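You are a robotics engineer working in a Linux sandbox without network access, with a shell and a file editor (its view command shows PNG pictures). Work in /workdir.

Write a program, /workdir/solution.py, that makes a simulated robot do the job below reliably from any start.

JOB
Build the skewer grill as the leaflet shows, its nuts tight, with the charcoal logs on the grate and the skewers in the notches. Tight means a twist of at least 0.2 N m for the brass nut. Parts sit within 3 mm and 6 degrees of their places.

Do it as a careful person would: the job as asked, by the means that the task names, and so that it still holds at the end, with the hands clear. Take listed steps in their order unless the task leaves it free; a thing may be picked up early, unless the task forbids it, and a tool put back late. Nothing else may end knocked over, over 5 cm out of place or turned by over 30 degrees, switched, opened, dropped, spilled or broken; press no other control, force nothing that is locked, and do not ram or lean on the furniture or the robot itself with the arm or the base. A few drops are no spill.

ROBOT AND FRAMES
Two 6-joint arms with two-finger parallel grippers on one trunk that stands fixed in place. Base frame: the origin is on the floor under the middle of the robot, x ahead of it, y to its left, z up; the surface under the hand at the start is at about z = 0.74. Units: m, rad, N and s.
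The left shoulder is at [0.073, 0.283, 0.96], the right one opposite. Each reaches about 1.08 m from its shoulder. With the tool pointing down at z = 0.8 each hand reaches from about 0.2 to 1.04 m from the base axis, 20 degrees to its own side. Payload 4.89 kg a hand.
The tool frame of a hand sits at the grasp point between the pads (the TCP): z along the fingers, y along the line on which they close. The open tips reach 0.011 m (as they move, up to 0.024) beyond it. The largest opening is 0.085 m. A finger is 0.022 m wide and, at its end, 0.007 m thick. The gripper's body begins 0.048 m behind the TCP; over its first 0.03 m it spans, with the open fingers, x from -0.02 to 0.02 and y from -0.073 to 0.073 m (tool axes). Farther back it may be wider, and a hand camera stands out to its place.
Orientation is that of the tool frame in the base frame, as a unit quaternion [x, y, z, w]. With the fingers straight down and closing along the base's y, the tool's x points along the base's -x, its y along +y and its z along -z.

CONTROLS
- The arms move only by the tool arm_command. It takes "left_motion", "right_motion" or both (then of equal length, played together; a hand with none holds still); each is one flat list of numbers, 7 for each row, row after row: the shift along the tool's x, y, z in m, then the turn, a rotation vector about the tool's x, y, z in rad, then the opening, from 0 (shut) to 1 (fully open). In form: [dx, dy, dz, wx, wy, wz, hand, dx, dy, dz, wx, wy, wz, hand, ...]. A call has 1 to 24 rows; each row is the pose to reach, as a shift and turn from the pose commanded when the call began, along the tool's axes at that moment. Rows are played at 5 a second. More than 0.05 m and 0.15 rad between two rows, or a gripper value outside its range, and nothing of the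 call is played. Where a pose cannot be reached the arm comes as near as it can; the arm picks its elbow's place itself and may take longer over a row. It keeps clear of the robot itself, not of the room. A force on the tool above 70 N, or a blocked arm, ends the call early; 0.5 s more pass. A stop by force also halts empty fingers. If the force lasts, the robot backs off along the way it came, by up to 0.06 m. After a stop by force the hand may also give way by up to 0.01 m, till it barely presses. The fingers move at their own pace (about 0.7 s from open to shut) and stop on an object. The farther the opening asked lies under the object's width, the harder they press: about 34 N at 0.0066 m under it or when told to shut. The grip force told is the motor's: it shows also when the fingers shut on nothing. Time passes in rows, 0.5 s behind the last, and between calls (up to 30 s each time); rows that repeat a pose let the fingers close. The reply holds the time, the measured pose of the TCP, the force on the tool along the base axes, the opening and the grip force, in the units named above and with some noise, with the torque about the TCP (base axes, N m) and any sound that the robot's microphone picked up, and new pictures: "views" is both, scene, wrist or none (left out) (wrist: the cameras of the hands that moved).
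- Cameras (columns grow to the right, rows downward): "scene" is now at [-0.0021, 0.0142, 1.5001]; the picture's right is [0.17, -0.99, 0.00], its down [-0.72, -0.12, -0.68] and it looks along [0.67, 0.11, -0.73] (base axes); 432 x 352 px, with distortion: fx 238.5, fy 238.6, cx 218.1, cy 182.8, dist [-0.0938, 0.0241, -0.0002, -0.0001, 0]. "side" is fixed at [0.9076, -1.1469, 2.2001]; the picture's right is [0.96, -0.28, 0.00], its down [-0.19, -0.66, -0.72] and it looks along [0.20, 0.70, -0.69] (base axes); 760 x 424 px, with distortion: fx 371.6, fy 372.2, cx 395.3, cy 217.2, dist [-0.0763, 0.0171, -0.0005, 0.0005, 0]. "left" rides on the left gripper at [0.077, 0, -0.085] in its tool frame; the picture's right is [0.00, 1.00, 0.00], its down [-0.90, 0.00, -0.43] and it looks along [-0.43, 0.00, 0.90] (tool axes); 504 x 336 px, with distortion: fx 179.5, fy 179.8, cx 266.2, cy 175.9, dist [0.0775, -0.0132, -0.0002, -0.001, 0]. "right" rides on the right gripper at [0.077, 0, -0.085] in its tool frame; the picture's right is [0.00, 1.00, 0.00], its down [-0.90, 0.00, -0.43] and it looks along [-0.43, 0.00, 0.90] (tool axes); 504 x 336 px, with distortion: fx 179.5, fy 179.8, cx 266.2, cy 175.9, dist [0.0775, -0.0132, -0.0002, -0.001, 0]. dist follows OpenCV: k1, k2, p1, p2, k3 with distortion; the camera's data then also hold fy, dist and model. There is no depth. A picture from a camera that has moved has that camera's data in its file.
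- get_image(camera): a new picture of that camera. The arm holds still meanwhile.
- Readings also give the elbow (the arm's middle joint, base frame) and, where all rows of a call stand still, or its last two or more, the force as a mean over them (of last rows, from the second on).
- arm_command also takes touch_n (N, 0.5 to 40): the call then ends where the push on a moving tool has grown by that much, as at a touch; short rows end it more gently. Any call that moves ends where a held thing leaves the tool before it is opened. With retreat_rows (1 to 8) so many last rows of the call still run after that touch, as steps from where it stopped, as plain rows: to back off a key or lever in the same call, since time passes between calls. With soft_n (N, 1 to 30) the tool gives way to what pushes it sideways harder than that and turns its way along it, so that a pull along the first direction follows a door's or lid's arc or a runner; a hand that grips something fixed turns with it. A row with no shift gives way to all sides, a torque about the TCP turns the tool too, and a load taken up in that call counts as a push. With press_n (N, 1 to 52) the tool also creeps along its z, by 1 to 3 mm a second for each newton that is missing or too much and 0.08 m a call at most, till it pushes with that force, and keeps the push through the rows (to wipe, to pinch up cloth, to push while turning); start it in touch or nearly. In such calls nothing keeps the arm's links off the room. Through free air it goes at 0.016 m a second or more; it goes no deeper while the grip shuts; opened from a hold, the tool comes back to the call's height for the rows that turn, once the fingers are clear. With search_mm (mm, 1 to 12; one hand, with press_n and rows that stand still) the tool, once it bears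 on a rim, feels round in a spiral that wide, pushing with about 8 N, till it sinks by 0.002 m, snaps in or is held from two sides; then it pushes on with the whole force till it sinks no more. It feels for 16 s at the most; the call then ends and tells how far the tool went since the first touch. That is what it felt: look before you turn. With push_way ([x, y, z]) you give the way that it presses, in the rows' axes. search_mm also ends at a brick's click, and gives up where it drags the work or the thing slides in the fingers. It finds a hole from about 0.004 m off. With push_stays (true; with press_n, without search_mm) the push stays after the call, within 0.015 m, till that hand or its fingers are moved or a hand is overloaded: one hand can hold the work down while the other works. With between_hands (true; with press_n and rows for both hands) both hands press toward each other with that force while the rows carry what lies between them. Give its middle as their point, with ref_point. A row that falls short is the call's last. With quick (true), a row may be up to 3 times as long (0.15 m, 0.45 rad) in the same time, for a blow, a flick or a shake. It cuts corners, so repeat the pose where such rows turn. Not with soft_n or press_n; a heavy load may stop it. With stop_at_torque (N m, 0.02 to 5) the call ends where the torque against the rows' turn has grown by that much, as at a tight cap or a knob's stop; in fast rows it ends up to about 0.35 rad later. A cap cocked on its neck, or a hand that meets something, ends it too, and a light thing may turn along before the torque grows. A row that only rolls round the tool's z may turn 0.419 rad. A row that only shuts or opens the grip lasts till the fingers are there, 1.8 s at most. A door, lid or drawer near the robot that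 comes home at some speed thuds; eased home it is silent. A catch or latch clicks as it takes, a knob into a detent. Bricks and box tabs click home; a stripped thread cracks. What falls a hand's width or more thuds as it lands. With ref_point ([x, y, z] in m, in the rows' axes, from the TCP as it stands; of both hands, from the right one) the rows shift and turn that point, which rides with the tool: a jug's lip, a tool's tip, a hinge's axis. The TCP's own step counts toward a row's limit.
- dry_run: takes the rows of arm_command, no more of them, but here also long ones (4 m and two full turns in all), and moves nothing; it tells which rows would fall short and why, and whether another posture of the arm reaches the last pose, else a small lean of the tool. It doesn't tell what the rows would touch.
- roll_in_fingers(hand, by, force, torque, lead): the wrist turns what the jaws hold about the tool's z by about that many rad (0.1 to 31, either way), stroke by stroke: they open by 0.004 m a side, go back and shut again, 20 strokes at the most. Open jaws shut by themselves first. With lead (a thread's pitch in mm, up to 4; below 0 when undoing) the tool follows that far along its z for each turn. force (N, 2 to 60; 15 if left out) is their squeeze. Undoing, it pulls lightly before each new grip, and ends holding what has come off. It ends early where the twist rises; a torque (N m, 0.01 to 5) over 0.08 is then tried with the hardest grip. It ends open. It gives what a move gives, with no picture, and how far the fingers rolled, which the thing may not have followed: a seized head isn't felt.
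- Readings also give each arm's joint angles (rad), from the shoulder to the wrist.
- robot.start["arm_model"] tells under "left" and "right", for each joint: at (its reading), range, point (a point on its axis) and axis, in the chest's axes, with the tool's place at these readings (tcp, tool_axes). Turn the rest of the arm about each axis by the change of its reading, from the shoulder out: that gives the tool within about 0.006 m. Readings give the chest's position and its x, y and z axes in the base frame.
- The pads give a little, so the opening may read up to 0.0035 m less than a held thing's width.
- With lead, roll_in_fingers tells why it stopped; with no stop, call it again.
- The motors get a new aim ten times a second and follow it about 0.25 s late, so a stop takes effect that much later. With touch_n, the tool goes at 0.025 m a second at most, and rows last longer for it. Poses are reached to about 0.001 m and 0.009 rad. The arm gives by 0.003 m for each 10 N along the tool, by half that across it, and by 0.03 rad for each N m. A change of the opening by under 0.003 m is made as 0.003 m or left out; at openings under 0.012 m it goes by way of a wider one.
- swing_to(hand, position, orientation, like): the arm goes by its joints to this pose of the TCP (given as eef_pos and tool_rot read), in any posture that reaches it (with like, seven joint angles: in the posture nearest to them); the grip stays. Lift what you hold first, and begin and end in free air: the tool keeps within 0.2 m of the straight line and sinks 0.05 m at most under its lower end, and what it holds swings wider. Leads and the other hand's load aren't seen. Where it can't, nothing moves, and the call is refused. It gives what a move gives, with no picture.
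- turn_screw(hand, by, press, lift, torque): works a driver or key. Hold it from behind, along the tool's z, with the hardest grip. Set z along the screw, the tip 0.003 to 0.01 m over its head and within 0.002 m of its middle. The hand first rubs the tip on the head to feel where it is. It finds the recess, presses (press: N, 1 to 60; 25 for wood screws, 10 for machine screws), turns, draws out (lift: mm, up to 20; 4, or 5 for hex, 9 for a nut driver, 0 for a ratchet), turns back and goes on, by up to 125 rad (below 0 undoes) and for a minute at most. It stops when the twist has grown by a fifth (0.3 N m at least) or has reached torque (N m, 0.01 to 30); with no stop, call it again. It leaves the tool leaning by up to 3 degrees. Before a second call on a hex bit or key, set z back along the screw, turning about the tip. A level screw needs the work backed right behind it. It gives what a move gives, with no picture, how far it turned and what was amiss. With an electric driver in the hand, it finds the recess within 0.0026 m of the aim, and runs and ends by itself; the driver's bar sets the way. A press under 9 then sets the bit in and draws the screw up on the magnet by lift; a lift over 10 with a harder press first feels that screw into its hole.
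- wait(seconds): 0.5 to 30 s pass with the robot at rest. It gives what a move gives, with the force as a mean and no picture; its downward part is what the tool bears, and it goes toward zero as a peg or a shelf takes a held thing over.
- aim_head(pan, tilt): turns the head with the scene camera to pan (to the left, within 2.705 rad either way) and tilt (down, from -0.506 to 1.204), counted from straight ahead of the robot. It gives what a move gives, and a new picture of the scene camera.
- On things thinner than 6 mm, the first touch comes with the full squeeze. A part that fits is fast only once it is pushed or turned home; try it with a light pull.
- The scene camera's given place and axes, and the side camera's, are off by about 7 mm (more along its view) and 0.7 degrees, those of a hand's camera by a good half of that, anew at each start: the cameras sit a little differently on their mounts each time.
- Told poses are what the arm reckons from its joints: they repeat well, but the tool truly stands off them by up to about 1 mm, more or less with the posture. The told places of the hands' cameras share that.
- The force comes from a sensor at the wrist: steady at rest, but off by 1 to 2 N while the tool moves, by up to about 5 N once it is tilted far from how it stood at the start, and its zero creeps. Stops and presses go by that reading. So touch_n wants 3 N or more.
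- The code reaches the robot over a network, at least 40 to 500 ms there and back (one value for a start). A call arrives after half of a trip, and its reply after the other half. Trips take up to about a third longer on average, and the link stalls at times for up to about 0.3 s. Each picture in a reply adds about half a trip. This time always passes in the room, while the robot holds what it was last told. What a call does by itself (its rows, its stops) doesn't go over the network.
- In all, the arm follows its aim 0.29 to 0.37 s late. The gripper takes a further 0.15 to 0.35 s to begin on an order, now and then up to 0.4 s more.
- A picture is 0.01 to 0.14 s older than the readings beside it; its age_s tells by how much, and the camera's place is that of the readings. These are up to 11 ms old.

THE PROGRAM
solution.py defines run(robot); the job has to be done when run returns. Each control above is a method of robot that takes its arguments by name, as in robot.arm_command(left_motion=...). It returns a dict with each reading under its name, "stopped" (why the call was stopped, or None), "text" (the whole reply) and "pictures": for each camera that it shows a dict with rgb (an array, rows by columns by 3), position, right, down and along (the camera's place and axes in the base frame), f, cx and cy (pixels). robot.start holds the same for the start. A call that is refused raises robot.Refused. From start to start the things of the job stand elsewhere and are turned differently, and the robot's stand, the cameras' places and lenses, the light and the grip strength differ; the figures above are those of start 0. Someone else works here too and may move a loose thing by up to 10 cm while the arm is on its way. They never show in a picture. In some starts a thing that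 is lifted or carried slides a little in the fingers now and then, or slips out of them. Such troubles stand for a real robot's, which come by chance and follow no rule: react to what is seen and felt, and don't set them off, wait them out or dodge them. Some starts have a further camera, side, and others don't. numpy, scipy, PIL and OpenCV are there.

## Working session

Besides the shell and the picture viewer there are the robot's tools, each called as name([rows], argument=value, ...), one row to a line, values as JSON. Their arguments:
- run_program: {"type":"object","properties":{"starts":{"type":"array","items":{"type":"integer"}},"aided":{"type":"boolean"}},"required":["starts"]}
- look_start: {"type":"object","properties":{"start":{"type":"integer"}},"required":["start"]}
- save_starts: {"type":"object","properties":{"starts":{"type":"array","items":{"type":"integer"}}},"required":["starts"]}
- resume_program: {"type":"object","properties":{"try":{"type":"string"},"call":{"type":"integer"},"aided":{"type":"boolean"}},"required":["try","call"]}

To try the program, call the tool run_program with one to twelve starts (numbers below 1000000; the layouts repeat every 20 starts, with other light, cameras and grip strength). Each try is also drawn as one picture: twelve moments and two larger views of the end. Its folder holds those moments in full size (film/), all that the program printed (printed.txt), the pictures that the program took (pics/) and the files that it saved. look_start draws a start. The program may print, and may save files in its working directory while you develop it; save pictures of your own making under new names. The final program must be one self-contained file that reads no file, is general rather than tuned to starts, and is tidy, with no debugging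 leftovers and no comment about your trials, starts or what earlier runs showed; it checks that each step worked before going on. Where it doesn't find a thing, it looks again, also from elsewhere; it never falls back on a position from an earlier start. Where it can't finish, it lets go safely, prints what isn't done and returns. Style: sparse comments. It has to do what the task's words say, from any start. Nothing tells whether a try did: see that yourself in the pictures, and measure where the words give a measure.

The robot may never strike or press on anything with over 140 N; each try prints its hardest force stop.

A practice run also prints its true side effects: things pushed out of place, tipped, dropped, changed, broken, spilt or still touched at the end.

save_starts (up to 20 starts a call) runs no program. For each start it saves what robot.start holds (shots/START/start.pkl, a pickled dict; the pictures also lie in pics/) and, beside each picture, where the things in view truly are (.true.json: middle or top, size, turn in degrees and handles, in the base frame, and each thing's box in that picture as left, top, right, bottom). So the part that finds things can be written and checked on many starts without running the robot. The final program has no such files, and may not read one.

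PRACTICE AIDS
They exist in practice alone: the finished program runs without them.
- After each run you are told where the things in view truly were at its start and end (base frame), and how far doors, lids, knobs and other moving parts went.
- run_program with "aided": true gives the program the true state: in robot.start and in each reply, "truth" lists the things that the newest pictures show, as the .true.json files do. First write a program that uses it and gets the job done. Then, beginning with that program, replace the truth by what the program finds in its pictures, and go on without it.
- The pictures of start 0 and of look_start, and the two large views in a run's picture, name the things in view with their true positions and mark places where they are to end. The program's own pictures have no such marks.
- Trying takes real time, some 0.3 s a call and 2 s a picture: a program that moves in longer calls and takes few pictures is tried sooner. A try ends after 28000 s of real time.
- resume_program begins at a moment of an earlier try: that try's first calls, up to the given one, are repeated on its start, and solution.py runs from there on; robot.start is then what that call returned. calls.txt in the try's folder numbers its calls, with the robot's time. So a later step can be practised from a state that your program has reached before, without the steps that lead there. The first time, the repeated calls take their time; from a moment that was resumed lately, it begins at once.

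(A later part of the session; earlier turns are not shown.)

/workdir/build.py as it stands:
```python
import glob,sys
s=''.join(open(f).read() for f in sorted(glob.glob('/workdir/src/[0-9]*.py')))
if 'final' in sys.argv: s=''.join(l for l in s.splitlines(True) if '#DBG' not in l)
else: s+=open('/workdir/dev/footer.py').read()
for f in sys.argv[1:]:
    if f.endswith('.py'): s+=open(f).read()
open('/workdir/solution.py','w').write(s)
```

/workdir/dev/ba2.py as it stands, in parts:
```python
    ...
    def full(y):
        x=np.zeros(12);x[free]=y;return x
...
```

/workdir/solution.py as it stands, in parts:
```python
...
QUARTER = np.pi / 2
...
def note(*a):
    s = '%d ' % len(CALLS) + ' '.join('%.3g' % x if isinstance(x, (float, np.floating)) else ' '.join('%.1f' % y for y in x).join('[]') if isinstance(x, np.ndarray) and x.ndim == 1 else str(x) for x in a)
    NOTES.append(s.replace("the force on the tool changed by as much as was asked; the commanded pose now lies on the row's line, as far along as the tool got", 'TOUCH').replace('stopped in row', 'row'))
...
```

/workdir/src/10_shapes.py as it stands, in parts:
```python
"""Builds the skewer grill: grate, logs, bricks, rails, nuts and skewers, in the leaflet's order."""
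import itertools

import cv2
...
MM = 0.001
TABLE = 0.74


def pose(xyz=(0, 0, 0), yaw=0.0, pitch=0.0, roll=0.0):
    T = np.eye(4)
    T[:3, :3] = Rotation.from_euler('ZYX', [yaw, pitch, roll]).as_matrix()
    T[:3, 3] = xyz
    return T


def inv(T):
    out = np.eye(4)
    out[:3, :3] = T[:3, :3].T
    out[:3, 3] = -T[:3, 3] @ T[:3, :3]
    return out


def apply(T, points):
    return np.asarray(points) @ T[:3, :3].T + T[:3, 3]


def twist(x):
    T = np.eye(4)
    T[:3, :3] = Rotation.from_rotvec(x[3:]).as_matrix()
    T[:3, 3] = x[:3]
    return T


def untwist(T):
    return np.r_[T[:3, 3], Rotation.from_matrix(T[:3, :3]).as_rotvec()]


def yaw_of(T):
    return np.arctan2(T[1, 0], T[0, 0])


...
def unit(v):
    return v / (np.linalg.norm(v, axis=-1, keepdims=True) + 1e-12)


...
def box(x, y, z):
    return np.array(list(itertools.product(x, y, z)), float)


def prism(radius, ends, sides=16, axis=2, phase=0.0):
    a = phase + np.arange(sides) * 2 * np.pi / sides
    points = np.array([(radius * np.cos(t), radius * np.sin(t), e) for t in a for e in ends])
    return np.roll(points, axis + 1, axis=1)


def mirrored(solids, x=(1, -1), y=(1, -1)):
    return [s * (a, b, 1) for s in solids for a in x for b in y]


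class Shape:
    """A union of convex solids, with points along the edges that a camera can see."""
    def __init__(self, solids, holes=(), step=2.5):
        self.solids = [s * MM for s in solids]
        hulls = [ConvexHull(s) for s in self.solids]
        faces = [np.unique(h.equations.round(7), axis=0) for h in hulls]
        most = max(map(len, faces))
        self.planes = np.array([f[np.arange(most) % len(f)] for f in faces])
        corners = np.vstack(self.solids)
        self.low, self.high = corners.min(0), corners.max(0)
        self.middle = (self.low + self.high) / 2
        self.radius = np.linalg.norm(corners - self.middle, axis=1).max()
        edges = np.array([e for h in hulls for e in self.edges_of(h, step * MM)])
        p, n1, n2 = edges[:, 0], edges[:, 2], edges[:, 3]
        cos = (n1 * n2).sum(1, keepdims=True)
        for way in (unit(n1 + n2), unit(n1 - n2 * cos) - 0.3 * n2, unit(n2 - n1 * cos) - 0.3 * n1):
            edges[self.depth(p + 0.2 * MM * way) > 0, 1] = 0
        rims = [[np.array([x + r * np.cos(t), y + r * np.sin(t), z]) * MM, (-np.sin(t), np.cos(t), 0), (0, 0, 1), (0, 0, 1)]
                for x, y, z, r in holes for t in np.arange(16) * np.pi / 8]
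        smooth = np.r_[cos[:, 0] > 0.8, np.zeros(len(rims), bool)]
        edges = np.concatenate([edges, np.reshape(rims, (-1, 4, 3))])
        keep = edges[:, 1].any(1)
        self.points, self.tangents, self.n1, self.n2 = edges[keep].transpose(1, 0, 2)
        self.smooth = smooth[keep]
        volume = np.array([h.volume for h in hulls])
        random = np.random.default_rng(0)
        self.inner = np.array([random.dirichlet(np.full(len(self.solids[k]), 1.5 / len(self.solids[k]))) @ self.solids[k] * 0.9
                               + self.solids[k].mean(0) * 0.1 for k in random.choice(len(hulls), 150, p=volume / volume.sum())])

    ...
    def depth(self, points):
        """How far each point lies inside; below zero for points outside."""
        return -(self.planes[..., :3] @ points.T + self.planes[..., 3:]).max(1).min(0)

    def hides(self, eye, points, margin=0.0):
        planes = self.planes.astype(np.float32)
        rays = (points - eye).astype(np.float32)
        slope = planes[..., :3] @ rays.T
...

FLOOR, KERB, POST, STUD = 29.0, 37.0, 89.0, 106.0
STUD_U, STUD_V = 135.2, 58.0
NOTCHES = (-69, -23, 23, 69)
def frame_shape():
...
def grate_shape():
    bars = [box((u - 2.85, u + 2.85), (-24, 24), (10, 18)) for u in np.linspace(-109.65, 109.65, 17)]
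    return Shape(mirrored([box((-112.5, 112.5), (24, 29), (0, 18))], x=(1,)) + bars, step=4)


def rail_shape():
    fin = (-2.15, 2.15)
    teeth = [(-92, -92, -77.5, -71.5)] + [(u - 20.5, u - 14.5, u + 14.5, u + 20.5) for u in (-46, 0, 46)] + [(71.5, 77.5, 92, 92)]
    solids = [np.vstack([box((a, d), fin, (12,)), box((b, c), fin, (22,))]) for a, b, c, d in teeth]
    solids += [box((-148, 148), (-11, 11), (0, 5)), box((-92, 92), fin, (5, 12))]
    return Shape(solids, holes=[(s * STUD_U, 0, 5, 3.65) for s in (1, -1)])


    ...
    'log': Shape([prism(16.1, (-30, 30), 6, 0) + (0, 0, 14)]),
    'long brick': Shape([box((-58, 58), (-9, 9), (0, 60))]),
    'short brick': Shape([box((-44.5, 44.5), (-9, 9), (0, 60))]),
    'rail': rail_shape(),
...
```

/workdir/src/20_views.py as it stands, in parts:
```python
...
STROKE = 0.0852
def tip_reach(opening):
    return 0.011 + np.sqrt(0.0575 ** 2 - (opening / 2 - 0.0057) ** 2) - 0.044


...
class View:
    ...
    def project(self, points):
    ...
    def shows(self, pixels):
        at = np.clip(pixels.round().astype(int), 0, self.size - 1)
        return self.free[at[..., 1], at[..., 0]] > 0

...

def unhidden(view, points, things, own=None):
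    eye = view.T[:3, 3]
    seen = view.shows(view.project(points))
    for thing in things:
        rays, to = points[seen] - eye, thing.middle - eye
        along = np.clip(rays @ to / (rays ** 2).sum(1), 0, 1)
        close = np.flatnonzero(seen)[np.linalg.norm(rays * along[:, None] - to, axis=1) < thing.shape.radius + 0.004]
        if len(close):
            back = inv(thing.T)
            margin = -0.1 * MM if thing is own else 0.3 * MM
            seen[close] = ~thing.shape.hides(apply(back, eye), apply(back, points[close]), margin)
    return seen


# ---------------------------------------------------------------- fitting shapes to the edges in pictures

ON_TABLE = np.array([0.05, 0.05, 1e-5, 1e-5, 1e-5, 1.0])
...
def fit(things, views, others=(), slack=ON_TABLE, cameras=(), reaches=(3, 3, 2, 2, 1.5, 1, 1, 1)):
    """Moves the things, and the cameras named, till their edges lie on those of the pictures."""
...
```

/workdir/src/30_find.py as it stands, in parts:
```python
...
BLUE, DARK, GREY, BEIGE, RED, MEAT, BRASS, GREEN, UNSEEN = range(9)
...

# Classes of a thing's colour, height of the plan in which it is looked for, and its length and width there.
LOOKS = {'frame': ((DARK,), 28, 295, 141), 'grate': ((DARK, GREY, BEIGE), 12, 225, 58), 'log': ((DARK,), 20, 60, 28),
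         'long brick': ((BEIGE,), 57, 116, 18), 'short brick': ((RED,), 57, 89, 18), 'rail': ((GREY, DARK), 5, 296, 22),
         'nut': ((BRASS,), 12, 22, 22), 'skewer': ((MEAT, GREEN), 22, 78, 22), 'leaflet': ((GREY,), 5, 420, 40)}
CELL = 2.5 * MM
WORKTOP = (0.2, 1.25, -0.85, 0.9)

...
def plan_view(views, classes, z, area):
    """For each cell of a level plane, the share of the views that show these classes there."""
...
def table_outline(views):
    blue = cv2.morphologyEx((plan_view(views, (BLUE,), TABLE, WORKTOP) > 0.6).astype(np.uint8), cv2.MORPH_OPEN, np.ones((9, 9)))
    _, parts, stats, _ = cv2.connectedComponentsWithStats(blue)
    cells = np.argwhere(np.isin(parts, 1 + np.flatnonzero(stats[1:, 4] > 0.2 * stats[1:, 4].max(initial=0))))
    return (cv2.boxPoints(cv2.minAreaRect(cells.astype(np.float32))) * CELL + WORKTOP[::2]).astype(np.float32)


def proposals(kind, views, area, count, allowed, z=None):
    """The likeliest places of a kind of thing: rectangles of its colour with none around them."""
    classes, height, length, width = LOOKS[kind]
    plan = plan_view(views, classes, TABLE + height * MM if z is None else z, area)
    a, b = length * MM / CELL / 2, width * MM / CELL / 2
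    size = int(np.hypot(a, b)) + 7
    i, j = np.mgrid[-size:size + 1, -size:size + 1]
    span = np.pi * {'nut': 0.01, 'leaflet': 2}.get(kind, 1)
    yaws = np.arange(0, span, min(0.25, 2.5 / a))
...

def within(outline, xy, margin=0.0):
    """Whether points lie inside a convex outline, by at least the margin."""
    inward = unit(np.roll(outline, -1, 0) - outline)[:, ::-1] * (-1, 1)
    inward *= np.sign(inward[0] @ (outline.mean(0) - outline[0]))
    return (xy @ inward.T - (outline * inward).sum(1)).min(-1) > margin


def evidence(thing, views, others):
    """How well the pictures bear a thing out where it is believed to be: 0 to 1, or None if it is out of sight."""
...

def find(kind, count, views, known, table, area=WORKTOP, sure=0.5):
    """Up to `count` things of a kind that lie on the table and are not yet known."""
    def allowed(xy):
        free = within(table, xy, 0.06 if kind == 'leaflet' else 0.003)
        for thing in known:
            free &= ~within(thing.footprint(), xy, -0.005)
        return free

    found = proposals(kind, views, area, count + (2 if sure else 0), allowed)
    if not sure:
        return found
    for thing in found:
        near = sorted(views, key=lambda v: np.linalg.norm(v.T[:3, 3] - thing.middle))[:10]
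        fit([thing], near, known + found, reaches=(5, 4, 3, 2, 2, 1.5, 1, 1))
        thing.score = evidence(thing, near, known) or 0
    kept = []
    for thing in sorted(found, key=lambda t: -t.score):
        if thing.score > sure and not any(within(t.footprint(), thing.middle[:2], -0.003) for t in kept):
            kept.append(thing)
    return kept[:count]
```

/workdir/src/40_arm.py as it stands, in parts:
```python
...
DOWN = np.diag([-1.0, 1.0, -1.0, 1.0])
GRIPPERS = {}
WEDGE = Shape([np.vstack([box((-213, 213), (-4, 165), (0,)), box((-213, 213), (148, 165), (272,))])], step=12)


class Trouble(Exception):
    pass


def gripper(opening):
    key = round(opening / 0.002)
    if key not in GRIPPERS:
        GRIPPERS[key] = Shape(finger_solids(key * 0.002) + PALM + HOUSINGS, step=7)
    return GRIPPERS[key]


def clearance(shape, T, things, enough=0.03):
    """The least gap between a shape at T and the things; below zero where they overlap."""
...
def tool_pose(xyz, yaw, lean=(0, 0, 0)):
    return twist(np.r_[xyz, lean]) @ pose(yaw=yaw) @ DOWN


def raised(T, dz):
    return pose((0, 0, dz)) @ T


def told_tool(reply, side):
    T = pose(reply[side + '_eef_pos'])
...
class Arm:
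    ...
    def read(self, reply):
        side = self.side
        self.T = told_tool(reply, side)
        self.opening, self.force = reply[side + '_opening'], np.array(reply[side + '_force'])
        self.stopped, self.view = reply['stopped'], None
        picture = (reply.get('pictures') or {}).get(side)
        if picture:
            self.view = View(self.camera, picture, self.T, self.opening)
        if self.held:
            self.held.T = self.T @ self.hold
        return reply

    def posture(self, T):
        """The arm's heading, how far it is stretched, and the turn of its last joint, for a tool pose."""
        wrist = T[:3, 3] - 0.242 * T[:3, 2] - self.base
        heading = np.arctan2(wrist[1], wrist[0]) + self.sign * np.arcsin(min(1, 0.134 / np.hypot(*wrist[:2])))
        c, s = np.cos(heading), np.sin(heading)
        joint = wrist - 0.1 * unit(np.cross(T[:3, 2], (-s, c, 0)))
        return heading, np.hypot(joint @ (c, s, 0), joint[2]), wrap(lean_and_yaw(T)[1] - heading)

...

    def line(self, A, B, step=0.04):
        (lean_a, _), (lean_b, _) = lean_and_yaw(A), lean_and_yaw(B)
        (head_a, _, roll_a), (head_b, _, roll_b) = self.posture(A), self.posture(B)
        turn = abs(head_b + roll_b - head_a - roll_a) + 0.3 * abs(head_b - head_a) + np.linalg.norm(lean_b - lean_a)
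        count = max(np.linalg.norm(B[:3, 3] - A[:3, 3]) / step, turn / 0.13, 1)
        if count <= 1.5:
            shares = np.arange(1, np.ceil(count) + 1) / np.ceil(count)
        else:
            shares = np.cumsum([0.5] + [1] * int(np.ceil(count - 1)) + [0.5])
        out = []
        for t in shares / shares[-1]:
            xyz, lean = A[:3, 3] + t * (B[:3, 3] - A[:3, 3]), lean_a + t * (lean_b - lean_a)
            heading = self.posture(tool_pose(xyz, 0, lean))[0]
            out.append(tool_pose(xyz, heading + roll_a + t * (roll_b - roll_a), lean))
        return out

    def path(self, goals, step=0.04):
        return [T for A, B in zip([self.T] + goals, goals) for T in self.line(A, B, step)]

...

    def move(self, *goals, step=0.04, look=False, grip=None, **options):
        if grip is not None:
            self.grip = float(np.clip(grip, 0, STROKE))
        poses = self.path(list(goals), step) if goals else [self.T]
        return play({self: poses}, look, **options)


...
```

```bash
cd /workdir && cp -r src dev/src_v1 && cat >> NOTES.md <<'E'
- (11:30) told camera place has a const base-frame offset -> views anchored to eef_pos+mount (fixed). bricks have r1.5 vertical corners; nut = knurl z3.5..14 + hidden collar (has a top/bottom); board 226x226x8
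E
python3 - <<'E'
p='src/10_shapes.py'; s=open(p).read()
s=s[:s.index("def rail_shape():")]+'''def brick_shape(length):
    corner = np.array([(length / 2 - 1.5 + 1.5 * np.cos(t), 7.5 + 1.5 * np.sin(t), z) for t in np.linspace(0, QUARTER, 4) for z in (0, 60)])
    return Shape([np.vstack(mirrored([corner]))])


def rail_shape():
    fin = (-2.05, 2.05)
    teeth = [(-92, -86.5, -77.5, -71.5)] + [(u - 20.5, u - 14.5, u + 14.5, u + 20.5) for u in (-46, 0, 46)] + [(71.5, 77.5, 86.5, 92)]
    solids = [np.vstack([box((a, d), fin, (12,)), box((b, c), fin, (22,))]) for a, b, c, d in teeth]
    solids += [box((-148, 148), (-11, 11), (0, 5)), box((-92, 92), fin, (5, 12))]
    return Shape(solids, holes=[(s * STUD_U, 0, 5, 3.9) for s in (1, -1)])


def skewer_shape():
    meat = [prism(11.7, (u - 10, u + 10), 12, 0) for u in (-28.5, 0, 28.5)]
    return Shape([solid + (0, 0, 11) for solid in [prism(2, (-100, 100), 12, 0)] + meat])


def laid(shape, pitch=0.0, roll=0.0):
    """The same shape, resting on another of its sides."""
    solids = [apply(pose(pitch=pitch, roll=roll), s / MM) for s in shape.solids]
    low, high = np.vstack(solids).min(0), np.vstack(solids).max(0)
    return Shape([s - (*(low + high)[:2] / 2, low[2]) for s in solids])


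UPRIGHT, ON_SIDE, ON_END, UPSIDE_DOWN = 'upright', 'on its side', 'on end', 'upside down'

SHAPES = {kind: {UPRIGHT: shape} for kind, shape in {
    'leaflet': Shape([np.vstack([box((-210, 210), (0, 1), (5,)), box((-210, 210), (152, 153), (268,))])], step=10),
    'board': Shape([box((-113, 113), (-113, 113), (0, BOARD))], step=6),
    'frame': frame_shape(),
    'grate': grate_shape(),
    'log': Shape([prism(16.1, (-30, 30), 6, 0) + (0, 0, 14)]),
    'long brick': brick_shape(116),
    'short brick': brick_shape(89),
    'rail': rail_shape(),
    'nut': Shape([prism(12.65, (3.5, 14.2), 24), prism(7, (0, 3.5), 16)], holes=[(0, 0, 14.2, 3.35)]),
    'skewer': skewer_shape(),
}.items()}
for kind_, rest_, turn_ in [('log', ON_END, (QUARTER, 0)), ('nut', ON_SIDE, (QUARTER, 0)), ('nut', UPSIDE_DOWN, (np.pi, 0)),
                            ('long brick', ON_SIDE, (0, QUARTER)), ('long brick', ON_END, (QUARTER, 0)),
                            ('short brick', ON_SIDE, (0, QUARTER)), ('short brick', ON_END, (QUARTER, 0)),
                            ('rail', ON_SIDE, (0, 2.06)), ('grate', UPSIDE_DOWN, (0, np.pi))]:
    SHAPES[kind_][rest_] = laid(SHAPES[kind_][UPRIGHT], *turn_)


class Thing:
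    def __init__(self, kind, T, rest=UPRIGHT):
        self.kind, self.rest, self.shape, self.T = kind, rest, SHAPES[kind][rest], T

    @property
    def middle(self):
        return apply(self.T, self.shape.middle)

    def footprint(self):
        corners = apply(self.T, box(*zip(self.shape.low, self.shape.high)))
        return cv2.convexHull(corners[:, :2].astype(np.float32))[:, 0]
'''
s=s.replace("TABLE = 0.74\n","TABLE = 0.74\nQUARTER = np.pi / 2\n")
s=s.replace("FLOOR, KERB, POST, STUD = 29.0, 37.0, 89.0, 106.0","BOARD, FLOOR, KERB, POST, STUD = 8.0, 29.0, 37.0, 89.0, 106.0")
s=s.replace('''        return -(self.planes[..., :3] @ points.T + self.planes[..., 3:]).max(1).min(0)
''','''        return -(self.planes[..., :3] @ points.T + self.planes[..., 3:]).max(1).min(0)

    def lowest(self, T):
        return apply(T, self.corners)[:, 2].min()
''')
s=s.replace('''        corners = np.vstack(self.solids)
        self.low, self.high = corners.min(0), corners.max(0)
        self.middle = (self.low + self.high) / 2
        self.radius = np.linalg.norm(corners - self.middle, axis=1).max()
''','''        self.corners = np.vstack(self.solids)
        self.low, self.high = self.corners.min(0), self.corners.max(0)
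        self.middle = (self.low + self.high) / 2
        self.radius = np.linalg.norm(self.corners - self.middle, axis=1).max()
''')
s=s.replace('''def yaw_of(T):''','''def raised(T, dz):
    return pose((0, 0, dz)) @ T


def yaw_of(T):''')
open(p,'w').write(s)

p='src/40_arm.py'; s=open(p).read()
s=s.replace('''def raised(T, dz):
    return pose((0, 0, dz)) @ T


''','')
open(p,'w').write(s)

p='src/30_find.py'; s=open(p).read()
a=s.index("# Classes of a thing's colour"); b=s.index("CELL = ")
s=s[:a]+'''# Classes of a thing's colour, height of the plan in which it is looked for, and its length and width there.
LOOKS = {'frame': ((DARK,), 28, 295, 141), 'grate': ((DARK, GREY, BEIGE), 12, 225, 58), 'log': ((DARK,), 20, 60, 28),
         'long brick': ((BEIGE,), 57, 116, 18), 'short brick': ((RED,), 57, 89, 18), 'rail': ((GREY, DARK), 5, 296, 22),
         'nut': ((BRASS,), 12, 22, 22), 'skewer': ((MEAT, GREEN), 20, 78, 22), 'leaflet': ((GREY,), 5, 420, 40),
         'board': ((GREY, BEIGE, MEAT, GREEN), 8, 226, 226)}
'''+s[b:]
a=s.index("def proposals("); b=s.index("def within(")
s=s[:a]+'''def proposals(kind, rest, views, area, count, allowed, ground):
    """The likeliest places of a kind of thing: rectangles of its colour with none around them."""
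    classes, height, length, width = LOOKS[kind]
    if rest != UPRIGHT:
        length, width, height = (SHAPES[kind][rest].high - SHAPES[kind][rest].low) / MM - (0, 0, 3)
    plan = plan_view(views, classes, ground + height * MM, area)
    a, b = length * MM / CELL / 2, width * MM / CELL / 2
    size = int(np.hypot(a, b)) + 7
    i, j = np.mgrid[-size:size + 1, -size:size + 1]
    best, turn = np.full(plan.shape, -1, np.float32), np.zeros(plan.shape)
    for yaw in np.arange(0, np.pi * (2 if kind == 'leaflet' else 1), min(0.25, 2.5 / a)):
        u, v = i * np.cos(yaw) + j * np.sin(yaw), j * np.cos(yaw) - i * np.sin(yaw)
        out = np.maximum(abs(u) - a, abs(v) - b)
        inside, ring = out < -0.3, (out > 0.8) & (out < 5)
        sides, ends = ring & (abs(u) < a) & ((v < 0) | (kind != 'leaflet')), ring & (abs(v) < b)
        kernel = inside / inside.sum() - 0.7 * sides / sides.sum() - 0.3 * ends / ends.sum()
        score = cv2.filter2D(plan, -1, kernel.astype(np.float32), borderType=cv2.BORDER_CONSTANT)
        turn[score > best] = yaw
        best = np.maximum(best, score)
    found = []
    i, j = np.indices(best.shape)
    best[~allowed(np.stack([area[0] + i * CELL, area[2] + j * CELL], -1))] = -1
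    for _ in range(count):
        at = np.unravel_index(best.argmax(), best.shape)
        if best[at] < 0.25:
            break
        yaw = turn[at]
        T = pose((area[0] + at[0] * CELL, area[2] + at[1] * CELL, ground), yaw)
        found.append(Thing(kind, T @ pose((0, -0.02 * (kind == 'leaflet'), 0)), rest))
        u, v = (i - at[0]) * np.cos(yaw) + (j - at[1]) * np.sin(yaw), (j - at[1]) * np.cos(yaw) - (i - at[0]) * np.sin(yaw)
        best[(abs(u) < 1.6 * a) & (abs(v) < 1.6 * b)] = -1
    return found


'''+s[b:]
a=s.index("def find(")
s=s[:a]+'''def settle(thing, views, others, slack, wider=None, nudges=((0, 0, 0),), reaches=(3, 3, 2, 2, 1.5, 1, 1, 1)):
    """Fits a thing as it should lie, or more freely where that explains the pictures clearly better. Returns the evidence."""
    began = thing.T
    fit([thing], views, others, slack, reaches=reaches)
    best, score = thing.T, evidence(thing, views, others)
    if wider is not None and score is not None:
        to_beat = score + 0.12
        for nudge in nudges:
            if to_beat < 0.95:
                thing.T = began @ twist(np.r_[nudge, np.zeros(6 - len(nudge))])
                fit([thing], views, others, wider, reaches=(8, 6, 5, 4, 3, 3, 2, 2, 1.5, 1, 1, 1))
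                trial = evidence(thing, views, others) or 0
                if trial > to_beat:
                    best, score, to_beat = thing.T, trial, trial
    thing.T = best
    return score


def nearest_views(views, thing):
    return sorted(views, key=lambda v: np.linalg.norm(v.T[:3, 3] - thing.middle))[:10]


def guesses(kind, count, views, known, table, area=WORKTOP, rests=(UPRIGHT,)):
    """Rough places on the table or the board where things of a kind seem to lie, apart from those known."""
    def allowed(xy):
        free = within(table, xy, 0.06 if kind in ('leaflet', 'board') else 0.003)
        for thing in known:
            if thing.kind != 'board' or kind == 'board':
                free &= ~within(thing.footprint(), xy, -0.005)
        return free

    found = [thing for rest in rests for thing in proposals(kind, rest, views, area, count, allowed, TABLE)]
    for thing, board in itertools.product(found, [t for t in known if t.kind == 'board']):
        thing.T = raised(thing.T, BOARD * MM * within(board.footprint(), thing.middle[:2]))
    return found


def confirmed(found, count, views, known, sure=0.45, wider=None):
    """The best of the guesses that the pictures bear out."""
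    scores = {t: settle(t, nearest_views(views, t), known, ON_TABLE, wider, reaches=(5, 4, 3, 2, 2, 1.5, 1, 1)) or 0 for t in found}
    note('    confirmed', [(t.kind, t.rest[-4:], *(t.middle * 1000).round().astype(int).tolist(), round(float(s), 2)) for t, s in scores.items() if s > 0.25])  #DBG
    kept = []
    for thing in sorted(found, key=lambda t: -scores[t]):
        if scores[thing] > sure and not any(within(t.footprint(), thing.middle[:2], -0.003) for t in kept):
            kept.append(thing)
    return kept[:count]
'''
open(p,'w').write(s)
E
cat > src/50_job.py <<'E'


# ---------------------------------------------------------------- parts, their places and their grips

# Where the parts go, in the leaflet's order and the frame's own axes: mm and a turn.
PLACES = {
    'grate': [(0, 0, FLOOR, 0)],
    'log': [(u, 0, FLOOR + 18, 0) for u in (0, -70.5, 70.5)],
    'long brick': [(u, v, FLOOR, 0) for u in (-63.4, 63.4) for v in (-STUD_V, STUD_V)],
    'short brick': [(u, 0, FLOOR, QUARTER) for u in (-STUD_U, STUD_U)],
    'rail': [(0, v, POST, 0) for v in (-STUD_V, STUD_V)],
    'nut': [(u, v, POST + 5, 0) for u, v in ((STUD_U, STUD_V), (-STUD_U, -STUD_V), (STUD_U, -STUD_V), (-STUD_U, STUD_V))],
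    'skewer': [(u, 0, POST + 2, QUARTER) for u in NOTCHES],
}

# How far over its seat a part first meets its guides, and how far over it a part that went in comes to rest at most: mm.
ENTRY = {'grate': (9, 4), 'log': (2, 4), 'long brick': (60, 4), 'short brick': (60, 4), 'rail': (17, 4), 'nut': (12, 9), 'skewer': (10, 3)}

# Width between the pads, height of the finger tips, and shifts along the part, the best first: mm.
GRIPS = {
    ('grate', UPRIGHT): (58, 10.5, (-30,)), ('log', UPRIGHT): (32, 5, (0,)), ('rail', UPRIGHT): (4, 7, (-46, 0)),
    ('long brick', UPRIGHT): (18, 35, (0, -15, 15)), ('short brick', UPRIGHT): (18, 35, (0, -10, 10)),
    ('nut', UPRIGHT): (25, 3, (0,)), ('skewer', UPRIGHT): (4, 5, (80, -80)),
    ('log', ON_END): (32, 35, (8,)), ('nut', ON_SIDE): (25, 6, (6,)), ('nut', UPSIDE_DOWN): (25, 2, (5,)),
    ('long brick', ON_SIDE): (60, 2.5, (20, 0, 40)), ('long brick', ON_END): (18, 85, (15,)),
    ('short brick', ON_SIDE): (60, 2.5, (15, 0, 30)), ('short brick', ON_END): (18, 58, (15,)),
}

Grasp = collections.namedtuple('Grasp', 'cost T width lean')


def seat_of(place):
    return pose(np.array(place[:3]) * MM, place[3])


def turns_of(kind, rest=UPRIGHT):
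    count = 2 if kind != 'nut' else 1 if rest == ON_SIDE else 12
    return [pose(yaw=a) for a in np.arange(count) * 2 * np.pi / count]


def pinch(shift, width, tips, lean, flip=0.0):
    """The tool's pose in a part's axes, leaning about the line on which the fingers close."""
    tip = np.array([shift - 11 * np.cos(lean) * np.sin(2 * lean), 0, tips + 11 * abs(np.sin(lean))]) * MM
    return pose(tip, pitch=lean) @ pose((0, 0, tip_reach(width * MM)), flip) @ DOWN


def grasps_of(kind, rest):
    """Upright parts are taken from above; the others aslant, so that the hand can stand them on another side."""
    if (kind, rest) not in GRIPS:
        return []
    width, tips, shifts = GRIPS[kind, rest]
    leans, flips = ((0, -15, 15, -30, 30), (0,)) if rest == UPRIGHT else ((45, 38, 52), (0, np.pi))
    return [Grasp(((lean - leans[0]) / 15) ** 2 + abs(shift - shifts[0]) / 30,
                  turn @ pinch(shift, width, tips, np.radians(lean), flip), width * MM, lean)
            for turn, shift, lean, flip in itertools.product(turns_of(kind, rest), shifts, leans, flips)]


def hand_gap(T, opening, things):
    """The room round the hand at a pose; the table counts only where the hand all but touches it."""
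    hand = gripper(opening)
    return clearance(hand, T, things) if hand.lowest(T) > TABLE + 0.0015 else -1


# ---------------------------------------------------------------- the job

SURVEY = [(0.52, 0.15, 0, 0), (0.72, 0.15, 0, 0), (0.80, 0.38, 50, 10), (0.76, 0.58, -50, 0),
          (0.60, 0.40, -100, 15), (0.50, 0.55, -20, -10), (0.60, 0.42, 80, 10), (0.66, 0.36, 0, 20)]
HIGH = 1.05
CLEAR = TABLE + 0.135
NO_WAY = 100

# How far a fit may move a thing along and about its own axes.
NEAR_FRAME = np.array([0.01, 0.01, 0.0003, 1e-4, 1e-4, 0.1])
IN_HAND = np.array([0.005, 0.0005, 0.0003, 0.0005, 0.003, 0.01])
SLID = np.array([0.01, 0.0005, 0.01, 0.002, 0.2, 0.01])
SEATED = np.array([0.005, 0.005, 0.001, 0.005, 0.005, 0.1])
ASKEW = np.array([0.02, 0.02, 0.01, 0.1, 0.1, 0.5])
SLIDES = [(0, 0, 0), (0, 0, -0.006), (0, 0, -0.003, 0, 0.12), (0, 0, -0.003, 0, -0.12), (0, 0, -0.012)]

# Where a part that did not go in is tried next: along and across it in mm, and a turn.
TRIALS = [(0, 0, 0), (0, 0, 0), (1.2, 0, 0), (-1.2, 0, 0), (0, 1.2, 0), (0, -1.2, 0), (0, 0, 0.008), (0, 0, -0.008)]


class Job:
    def __init__(self, robot):
        self.robot = robot
        self.arms = [Arm(robot, 'left'), Arm(robot, 'right')]
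        self.fixtures, self.loose, self.placed = {}, [], {}
        self.table = self.points_to = None
        self.active, self.failures = self.arms[0], []

    @property
    def frame(self):
        return self.fixtures['frame']

    def scene(self, *without):
        things = [*self.fixtures.values(), *self.loose, *self.placed.values()] + [arm.held for arm in self.arms if arm.held]
        return [t for t in things if t not in without]

    def open_places(self, kind):
        return [place for place in PLACES[kind] if (kind, place) not in self.placed]

    def missing(self, kind):
        return len(self.open_places(kind)) - sum(t.kind == kind for t in self.loose)

    def next_kind(self):
        return next((kind for kind in PLACES if self.open_places(kind)), None)

    # -------- getting about

    @staticmethod
    def parking(arm):
        return tool_pose((0.45, 0.6 * arm.sign, 1.1), 0)

    def park(self, arm):
        if np.linalg.norm(arm.T[:3, 3] - self.parking(arm)[:3, 3]) > 0.02:
            arm.move(*self.route(arm, self.parking(arm)))

    def route(self, arm, goal):
        """Up, across and down to the goal, round the leaflet if it is in the way."""
        carried = [(gripper(arm.opening), np.eye(4))] + [(arm.held.shape, arm.hold) for _ in [0] if arm.held]
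        things, best = self.scene(arm.held), None
        hang = max(T[2, 3] - shape.lowest(T @ at) for shape, at in carried for T in (arm.T, goal))
        for lift, back in ((0, 0), (0, 0.1), (0.05, 0), (0, 0.2), (0.05, 0.2), (0, 0.3), (0.17, 0)):
            way = [raised(T, max(0, CLEAR + hang + lift - T[2, 3])) for T in (arm.T, goal)]
            if back:
                x = max(way[0][0, 3], way[1][0, 3]) - back
                way[1:1] = [pose((min(0, x - T[0, 3]), 0, 0)) @ T for T in way]
            poses = [T for A, B in zip(way, way[1:]) for T in arm.line(A, B)]
            gap = min(clearance(shape, T @ at, things) for shape, at in carried for T in poses)
            worth = min(gap, 0.015) - 0.1 * max(0, arm.strain(*poses) - 1)
            if best is None or worth > best[0] + 0.002:
                best = worth, way
            if worth >= 0.015:
                break
        way = [arm.T] + best[1]
        return [B for A, B in zip(way, way[1:]) if not np.allclose(A, B, atol=1e-3) and not np.allclose(B, goal, atol=1e-3)] + [goal]

    def travel(self, arm, goal, **options):
        for other in self.arms:
            if other is not arm:
                self.park(other)
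        self.active = arm
        arm.move(*self.route(arm, goal), **options)

    # -------- looking

    def look_everywhere(self):
        left, right = self.arms
        play({arm: arm.path([tool_pose((*arm.T[:2, 3], HIGH + 0.03), 0)]) for arm in self.arms})
        views = []
        for x, y, yaw, pitch in SURVEY:
            goal = pose((x, y, HIGH), np.radians(yaw), np.radians(pitch)) @ DOWN
            play({left: left.path([goal]), right: right.path([pose((0, -0.62, 0)) @ goal])}, look=True)
            views += [arm.view for arm in self.arms]
        play({arm: arm.path([self.parking(arm)]) for arm in self.arms})
        return views, WORKTOP

    def look_round(self, spot):
        """Three pictures of a spot, from a little way off to three sides."""
        def poses(arm):
            heading = arm.posture(tool_pose((*spot, 0.97), 0))[0]
            goals = [pose((*spot, 0.97), heading + turn) @ pose((0.01, 0, 0)) @ DOWN for turn in (-1.8, 0, 1.8)]
            return [self.drawn_in(arm, goal) for goal in goals]

        arm = min(self.arms, key=lambda a: a.strain(tool_pose((*spot, 0.97), 0)) + 0.5 * (a is not self.active))
        views = []
        for goal in poses(arm)[::1 if arm.posture(arm.T)[2] < 0 else -1]:
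            self.travel(arm, goal, look=True, grip=STROKE)
            views.append(arm.view)
        return views, (spot[0] - 0.22, spot[0] + 0.22, spot[1] - 0.22, spot[1] + 0.22)

    def drawn_in(self, arm, goal):
        """The goal, moved toward the robot as far as reach and the leaflet call for."""
        back = unit((arm.base - goal[:3, 3]) * (1, 1, 0))
        for _ in range(15):
            if arm.posture(goal)[1] > 0.79 or clearance(gripper(STROKE), goal, self.fixtures.values()) < 0.02:
                goal = pose(0.02 * back) @ goal
        return goal

    def survey(self):
        views, area = self.look_everywhere()
        self.table = table_outline(views)
        rough = []
        for kind in ('leaflet', 'frame', 'board', 'grate', 'rail', 'short brick', 'long brick', 'log'):
            rough += guesses(kind, len(PLACES.get(kind, [0])), views, rough, self.table)
        fit([t for t in rough if t.kind not in ('grate', 'board')], views, rough, cameras=[arm.camera for arm in self.arms],
            reaches=(6, 6, 5, 5, 4, 4, 3, 3, 2, 2, 1.5, 1))
        self.take_stock(views, area)
        for arm in self.arms:
            self.calibrate(arm, [v for v in views if v.camera is arm.camera])

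    def calibrate(self, arm, views):
        """Finds how a hand camera sits, from close pictures of the frame with the wrist turned five ways."""
        spot = (*self.frame.T[:2, 3] + (-0.03, 0.09 * arm.sign), 0.92)
        for turn in (2.6, 1.3, 0, -1.3, -2.6):
            self.travel(arm, self.drawn_in(arm, tool_pose(spot, arm.posture(tool_pose(spot, 0))[0] + turn)), look=True)
            views.append(arm.view)
        steady = [t for t in self.scene() if t.kind in ('frame', 'long brick', 'short brick', 'rail', 'log')]
        fit(steady, views, self.scene(), cameras=[arm.camera], reaches=(3, 2, 2, 1.5, 1, 1, 1, 1))
        note('camera', arm.side, untwist(arm.camera.error) * 1000, 'frame', self.frame.T[:2, 3] * 1000)  #DBG

    def take_stock(self, views, area):
        """Checks what is believed to lie in an area against new pictures, and looks there for what is missing."""
        def in_area(thing):
            x, y, _ = thing.middle
            return area[0] + 0.03 < x < area[1] - 0.03 and area[2] + 0.03 < y < area[3] - 0.03

        def stays(thing):
            began = thing.T
            score = settle(thing, nearest_views(views, thing), self.scene(), ON_TABLE, reaches=(5, 4, 3, 2, 2, 1.5, 1, 1))
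            note('    stays', thing.kind, untwist(inv(began) @ thing.T) * 1000, score)  #DBG
            return score is None or score > 0.55

        for kind in ('leaflet', 'frame', 'board'):
            old = self.fixtures.get(kind)
            began = old and old.T
            if old is None or (in_area(old) and not stays(old)):
                known = [t for t in self.fixtures.values() if t is not old]
                for new in confirmed(guesses(kind, 3, views, known, self.table, area), 1, views, self.scene(old), 0.4):
                    if old and kind == 'frame':
                        new.T = max((new.T @ turn for turn in turns_of(kind)), key=lambda T: T[:3, 0] @ began[:3, 0])
                    self.fixtures[kind] = new
            if old and kind == 'frame':
                self.carry_placed(began)
        if 'frame' not in self.fixtures:
            raise Trouble('the frame is not in sight')
        self.loose = [t for t in self.loose if not in_area(t) or stays(t)]
        if in_area(self.frame):
            self.inspect([key for key in self.placed if key[0] in self.uncovered()], nearest_views(views, self.frame))
        for kind in ('grate', 'rail', 'short brick', 'long brick', 'log', 'skewer', 'nut'):
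            if self.missing(kind) > 0:
                rests = SHAPES[kind] if self.points_to is not None else (UPRIGHT,)
                found = guesses(kind, self.missing(kind) + 2, views, self.scene(), self.table, area, rests)
                self.loose += confirmed(found, self.missing(kind), views, self.scene())
        self.orient_skewers()

    def orient_skewers(self):
        """The skewers all start with their points away from the robot, and keep about that heading."""
        skewers = [t for t in self.loose if t.kind == 'skewer']
        if self.points_to is None:
            self.points_to = skewers[0].T[:3, 0] * np.sign(skewers[0].T[0, 0]) if skewers else np.array([1.0, 0, 0])
        for skewer in skewers:
            skewer.T = max((skewer.T @ turn for turn in turns_of('skewer')), key=lambda T: T[:3, 0] @ self.points_to)

    def carry_placed(self, frame_was):
        for thing in self.placed.values():
            thing.T = self.frame.T @ inv(frame_was) @ thing.T

    def uncovered(self):
        """The kinds whose placed parts can still be taken out again."""
        kinds = {kind for kind, _ in self.placed}
        covers = {'grate': 'log', 'log': 'skewer', 'long brick': 'rail', 'short brick': 'rail', 'rail': 'nut', 'nut': 'nut'}
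        return [kind for kind in kinds if covers.get(kind) not in kinds]

    def misfit(self, part, place):
        """A part's shift and turn from its place."""
        off = min((untwist(inv(self.frame.T @ seat_of(place) @ turn) @ part.T) for turn in turns_of(part.kind)), key=lambda x: abs(x[5]))
        return off * (1, 1, 1, part.kind != 'skewer', 1, part.kind != 'nut')

    def inspect(self, keys, views):
        """Placed parts that are not seen in their places count as loose again, or as missing."""
        for key in keys:
            part = self.placed[key]
            score = settle(part, views, self.scene(), SEATED, ASKEW)
            off = self.misfit(part, key[1])
            note('  sits', key[0], key[1][:2], off * 1000, score)  #DBG
            if score is not None and (score < 0.3 or np.hypot(*off[:2]) > 0.0026 or off[2] > 0.0035 or abs(off[3:]).max() > 0.07):
                note('UNPLACED', key)  #DBG
                del self.placed[key]
                self.loose += [part] * int(score > 0.45)

    def sight_frame(self, arm):
        began = self.frame.T
        self.frame.T = pose((*began[:2, 3], TABLE), yaw_of(began))
        score = settle(self.frame, [arm.view], self.scene(), NEAR_FRAME, reaches=(3, 2, 1.5, 1, 1, 1))
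        note('  frame', untwist(inv(began) @ self.frame.T) * 1000, score)  #DBG
        self.carry_placed(began)
        if (score or 0) < 0.45:
            raise Trouble('the frame is not where it was')

    def sight_held(self, arm):
        score = settle(arm.held, [arm.view], (), IN_HAND, SLID, SLIDES)
        note('  held', untwist(inv(arm.hold) @ inv(arm.T) @ arm.held.T) * 1000, score, 'F', arm.force, 'open', arm.opening * 1000)  #DBG
        if score is not None and score < 0.35:
            arm.held.T = arm.T @ arm.hold
            raise Trouble(f'the {arm.held.kind} does not sit in the fingers as it should')
        arm.hold = inv(arm.T) @ arm.held.T

    def search(self, kind, spot):
        """Looks at a spot, then at the frame, then everywhere, till a part of the kind is at hand."""
        for look in (lambda: self.look_round(spot), lambda: self.look_round(self.frame.T[:2, 3]), self.look_everywhere):
            self.take_stock(*look())
            if kind is None or self.missing(kind) <= 0:
                return

    # -------- choosing what to do

    def ways_to_take(self, part):
        """(cost, arm, grasp, opening) for each grasp that an arm can make."""
        others = self.scene(part)
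        for grasp in grasps_of(part.kind, part.rest):
            tool = part.T @ grasp.T
            costs = [(arm.effort(tool, 0.135), arm) for arm in self.arms]
            if min(cost for cost, _ in costs) >= NO_WAY or hand_gap(tool, grasp.width, ()) < 0:
                continue
            openings = [min(STROKE, grasp.width + spare) for spare in (0.03, 0.02, 0.012, 0.007)]
            gap, opening = max((min(hand_gap(tool, o, others), (o - grasp.width) / 2, 0.01), o) for o in openings)
            eye = apply(raised(tool, 0.03), self.arms[0].camera.mount[:3, 3])
            hidden = hidden_from(eye, apply(part.T, part.shape.inner[:30]), others).mean()
            tried = sum(np.allclose(T, tool, atol=0.03) for T in self.failures)
            cost = grasp.cost + 4 * (1 - gap / 0.01) ** 2 + NO_WAY * (gap < 0.001) + 2 * hidden + 3 * tried
            for effort, arm in costs:
                yield cost + effort + 0.3 * (arm is not self.active), arm, grasp, opening

    def seats(self, kind, place):
        seats = [seat_of(place) @ turn for turn in turns_of(kind)]
        if kind == 'skewer':
            heading = next((t.T[:3, 0] for t in self.placed.values() if t.kind == kind), self.points_to + (0.3, 0, 0))
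            return [max(seats, key=lambda T: (self.frame.T @ T)[:3, 0] @ heading)]
        return seats

    def best_way(self, part, takes, place):
        """The cheapest (cost, arm, grasp, opening, seat) that brings a part to a place."""
        best = (NO_WAY,)
        for cost, arm, grasp, opening in sorted(takes, key=lambda way: way[0]):
            if cost < best[0] and part.rest == UPRIGHT and not (part.kind == 'nut' and grasp.lean):
                for seat in self.seats(part.kind, place):
                    tool = self.frame.T @ seat @ grasp.T
                    roll = arm.posture(tool)[2]
                    total = cost + arm.effort(tool, 0.1) + 0.1 * abs(roll) + 0.1 * abs(roll - arm.posture(part.T @ grasp.T)[2])
                    if total < best[0] and hand_gap(tool, grasp.width + 0.01, self.scene(part)) > 0.001:
                        best = (total, arm, grasp, opening, seat)
        return best

    def free_spots(self, shape):
        """Level poses on the table with room round a shape: (cost, pose), the best first."""
        x, y = np.mgrid[0.3:1.0:0.005, -0.7:0.7:0.005]
        free = within(self.table, np.stack([x, y], -1), 0.01)
        for thing in self.scene(self.active.held):
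            free &= ~within(thing.footprint(), np.stack([x, y], -1), -0.03 * (thing.kind == 'leaflet'))
        room = cv2.distanceTransform(np.pad(free[1:-1, 1:-1], 1).astype(np.uint8), cv2.DIST_L2, 3) * 0.005
        outline = box(np.linspace(shape.low[0], shape.high[0], 9), (shape.low[1], shape.high[1]), (0,))
        spots = np.stack([x[::6, ::6].ravel(), y[::6, ::6].ravel()], -1)
        found = []
        for yaw in np.arange(12) * np.pi / 6:
            cells = ((spots[:, None] + apply(pose(yaw=yaw), outline)[:, :2] - (0.3, -0.7)) / 0.005).round().astype(int)
            least = room[tuple(np.clip(cells, 0, np.array(room.shape) - 1).T)].min(0)
            cost = 4 * (1 - np.minimum(least / 0.06, 1)) ** 2 + 3 * np.linalg.norm(spots - (0.55, 0), axis=1)
            found += [(cost[i], pose((*spots[i], TABLE), yaw)) for i in np.flatnonzero(least > 0.012)]
        return sorted(found, key=lambda spot: spot[0])

    def resting_place(self, arm, part, hold, spots):
        """The cheapest (cost, pose) in which to lay a part down: upright, or one step nearer to it."""
        turn = pose(pitch=-QUARTER * (part.rest != UPRIGHT))
        turn = raised(turn, -part.shape.lowest(turn)) @ pose(-part.shape.middle * (0, 0, 1) * (part.rest != UPRIGHT))
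        turn = raised(turn, -part.shape.lowest(turn))
        best, others = (NO_WAY, None), self.scene(part)
        for cost, spot in spots[:400]:
            tool = spot @ turn @ inv(hold)
            cost += arm.effort(tool, 0.1) + 3 * sum(np.allclose(T, tool, atol=0.05) for T in self.failures)
            if cost < best[0] and hand_gap(raised(tool, 0.003), gripper_opening(part) + 0.01, others) > 0.006:
                best = cost, spot @ turn
        return best

    def fetch(self, kind):
        """Brings one part of a kind to its place, or to where it can be taken better."""
        parts, places = [t for t in self.loose if t.kind == kind], self.open_places(kind)
        takes = {part: list(self.ways_to_take(part)) for part in parts}
        ways = {(part, place): self.best_way(part, takes[part], place) for part in parts for place in places}
        pairs = min((list(zip(parts, order)) for order in itertools.permutations(places)), key=lambda ps: sum(ways[p][0] for p in ps))
        part, place = min(pairs, key=lambda p: ways[p][0] - 2 * NO_WAY * within(self.frame.footprint(), p[0].middle[:2]))
        if ways[part, place][0] >= NO_WAY:
            return self.shift(part, takes[part])
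        cost, arm, grasp, opening, seat = ways[part, place]
        note('choose', kind, part.T[:2, 3] * 1000, place[:2], cost, arm.side, 'lean', grasp.lean, 'gcost', grasp.cost, 'open', opening * 1000)  #DBG
        self.take(arm, part, grasp, opening)
        self.put(arm, place, seat)

    def shift(self, part, takes):
        """Lays a part down again: stood up, within the other arm's reach, or out of a neighbour's way."""
        takes = sorted((way for way in takes if way[0] < NO_WAY), key=lambda way: way[0])
        if not takes:
            neighbours = sorted((t for t in self.loose if t is not part), key=lambda t: clearance(part.shape, part.T, [t], 0.1))
            for neighbour in neighbours[:2]:
                takes = sorted((way for way in self.ways_to_take(neighbour) if way[0] < NO_WAY), key=lambda way: way[0])
                if takes and clearance(part.shape, part.T, [neighbour], 0.1) < 0.06:
                    part = neighbour
                    break
            else:
                raise Stuck(f'a {part.kind} lies where no hand can take it')
        spots = self.free_spots(part.shape)
        ways = [(way, self.resting_place(way[1], part, inv(way[2].T), spots)) for way in takes[:8]]
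        (_, arm, grasp, opening), (cost, goal) = min(ways, key=lambda w: w[0][0] + w[1][0])
        if goal is None:
            raise Stuck(f'there is no room to lay a {part.kind} down')
        note('shift', part.kind, part.rest, part.T[:3, 3] * 1000, 'to', goal[:3, 3] * 1000, cost, arm.side, 'lean', grasp.lean)  #DBG
        self.take(arm, part, grasp, opening)
        self.lay_down(arm, goal)
        self.search(part.kind, goal[:2, 3])

    # -------- taking and putting

    def take(self, arm, part, grasp, opening):
        def tool(height=0.0):
            return raised(part.T @ grasp.T, height)

        def sight(views):
            began = part.T
            score = settle(part, views, self.scene(), ON_TABLE, ASKEW if len(views) > 1 else None)
            note('  part', untwist(inv(began) @ part.T) * 1000, score)  #DBG
            if score is not None and score < 0.45:
                raise Trouble(f'the {part.kind} is not where it was')

        self.failures.append(tool())
        tips = gripper(grasp.width).lowest(tool())
        low = apply(part.T, part.shape.corners)[:, 2].max() + 0.015 - tips
        self.travel(arm, tool(max(CLEAR - tips, low + 0.02)), look=True, grip=max(opening, 0.06))
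        views = [arm.view]
        sight(views)
        arm.move(tool(low), look=True, grip=opening)
        views.append(arm.view)
        sight(views[1:])
        arm.move(tool(low - 0.008))
        if arm.feel(tool(), 6, look=True) and arm.T[2, 3] > tool(0.003)[2, 3]:
            raise Trouble(f'the fingers met something beside the {part.kind}')
        sight([arm.view])
        arm.move(grip=0)
        note('  shut', arm.opening * 1000, arm.force, untwist(inv(tool()) @ arm.T) * 1000)  #DBG
        if not max(0.002, grasp.width - 0.006) < arm.opening < grasp.width + 0.003:
            arm.move(grip=opening)
            raise Trouble(f'the fingers did not close on the {part.kind}')
        self.loose.remove(part)
        arm.held, arm.hold = part, inv(arm.T) @ part.T
        arm.hold = pose((0, -apply(arm.hold, part.shape.middle)[1], 0)) @ arm.hold
        if arm.feel(raised(arm.T, 0.03), 15, look=True):
            self.release(arm)
            raise Trouble(f'the {part.kind} is caught')
        self.sight_held(arm)

    def release(self, arm):
        arm.held = None
        arm.move(grip=arm.opening + 0.01)
        arm.move(raised(arm.T, 0.05), step=0.02, look=True)

    def lay_down(self, arm, goal):
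        tool = goal @ inv(arm.hold)
        self.travel(arm, raised(tool, 0.07))
        arm.feel(raised(tool, -0.015), 5)
        note('  laid', untwist(inv(goal) @ arm.held.T) * 1000)  #DBG
        if arm.T[2, 3] > tool[2, 3] + 0.025:
            self.failures.append(tool)
            raise Trouble('something lies where the part was to be laid down')
        self.release(arm)

    def put(self, arm, place, seat):
        part = arm.held
        entry, rest = np.array(ENTRY[part.kind]) * MM

        def tool(height, trial=(0, 0, 0)):
            return self.frame.T @ seat @ pose((trial[0] * MM, trial[1] * MM, height), trial[2]) @ inv(arm.hold)

        def sight():
            self.sight_held(arm)
            self.sight_frame(arm)

        self.travel(arm, tool(max(entry + 0.015, (STUD + 15 - place[2]) * MM)), look=True)
        sight()
        for trial in TRIALS:
            arm.move(tool(entry + 0.005), step=0.02, look=True)
            sight()
            arm.home_in(tool(entry + 0.003, trial))
            note('  off', self.misfit(part, place) * 1000, trial)  #DBG
            arm.feel(tool(-0.003 if part.kind != 'skewer' else -0.001, trial), 6, look=True)
            self.sight_held(arm)
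            off = self.misfit(part, place)
            note('  in', arm.stopped, off * 1000, arm.force)  #DBG
            if off[2] < rest or (off[2] < entry - 0.01 and abs(off[4]) < 0.03):
                break
        else:
            raise Trouble(f'the {part.kind} does not go into its place')
        if part.kind == 'nut':
            self.screw(arm, place)
        self.placed[part.kind, place] = part
        self.release(arm)
        self.sight_frame(arm)
        self.inspect([(part.kind, place)] if part.kind != 'nut' else [], [arm.view])

    def screw(self, arm, place):
        nut = arm.held
        for _ in range(5):
            stopped = arm.roll(by=31, lead=1.0, torque=0.3)
            note('  screw', stopped, self.misfit(nut, place) * 1000, arm.force, arm.opening * 1000)  #DBG
            if stopped:
                break
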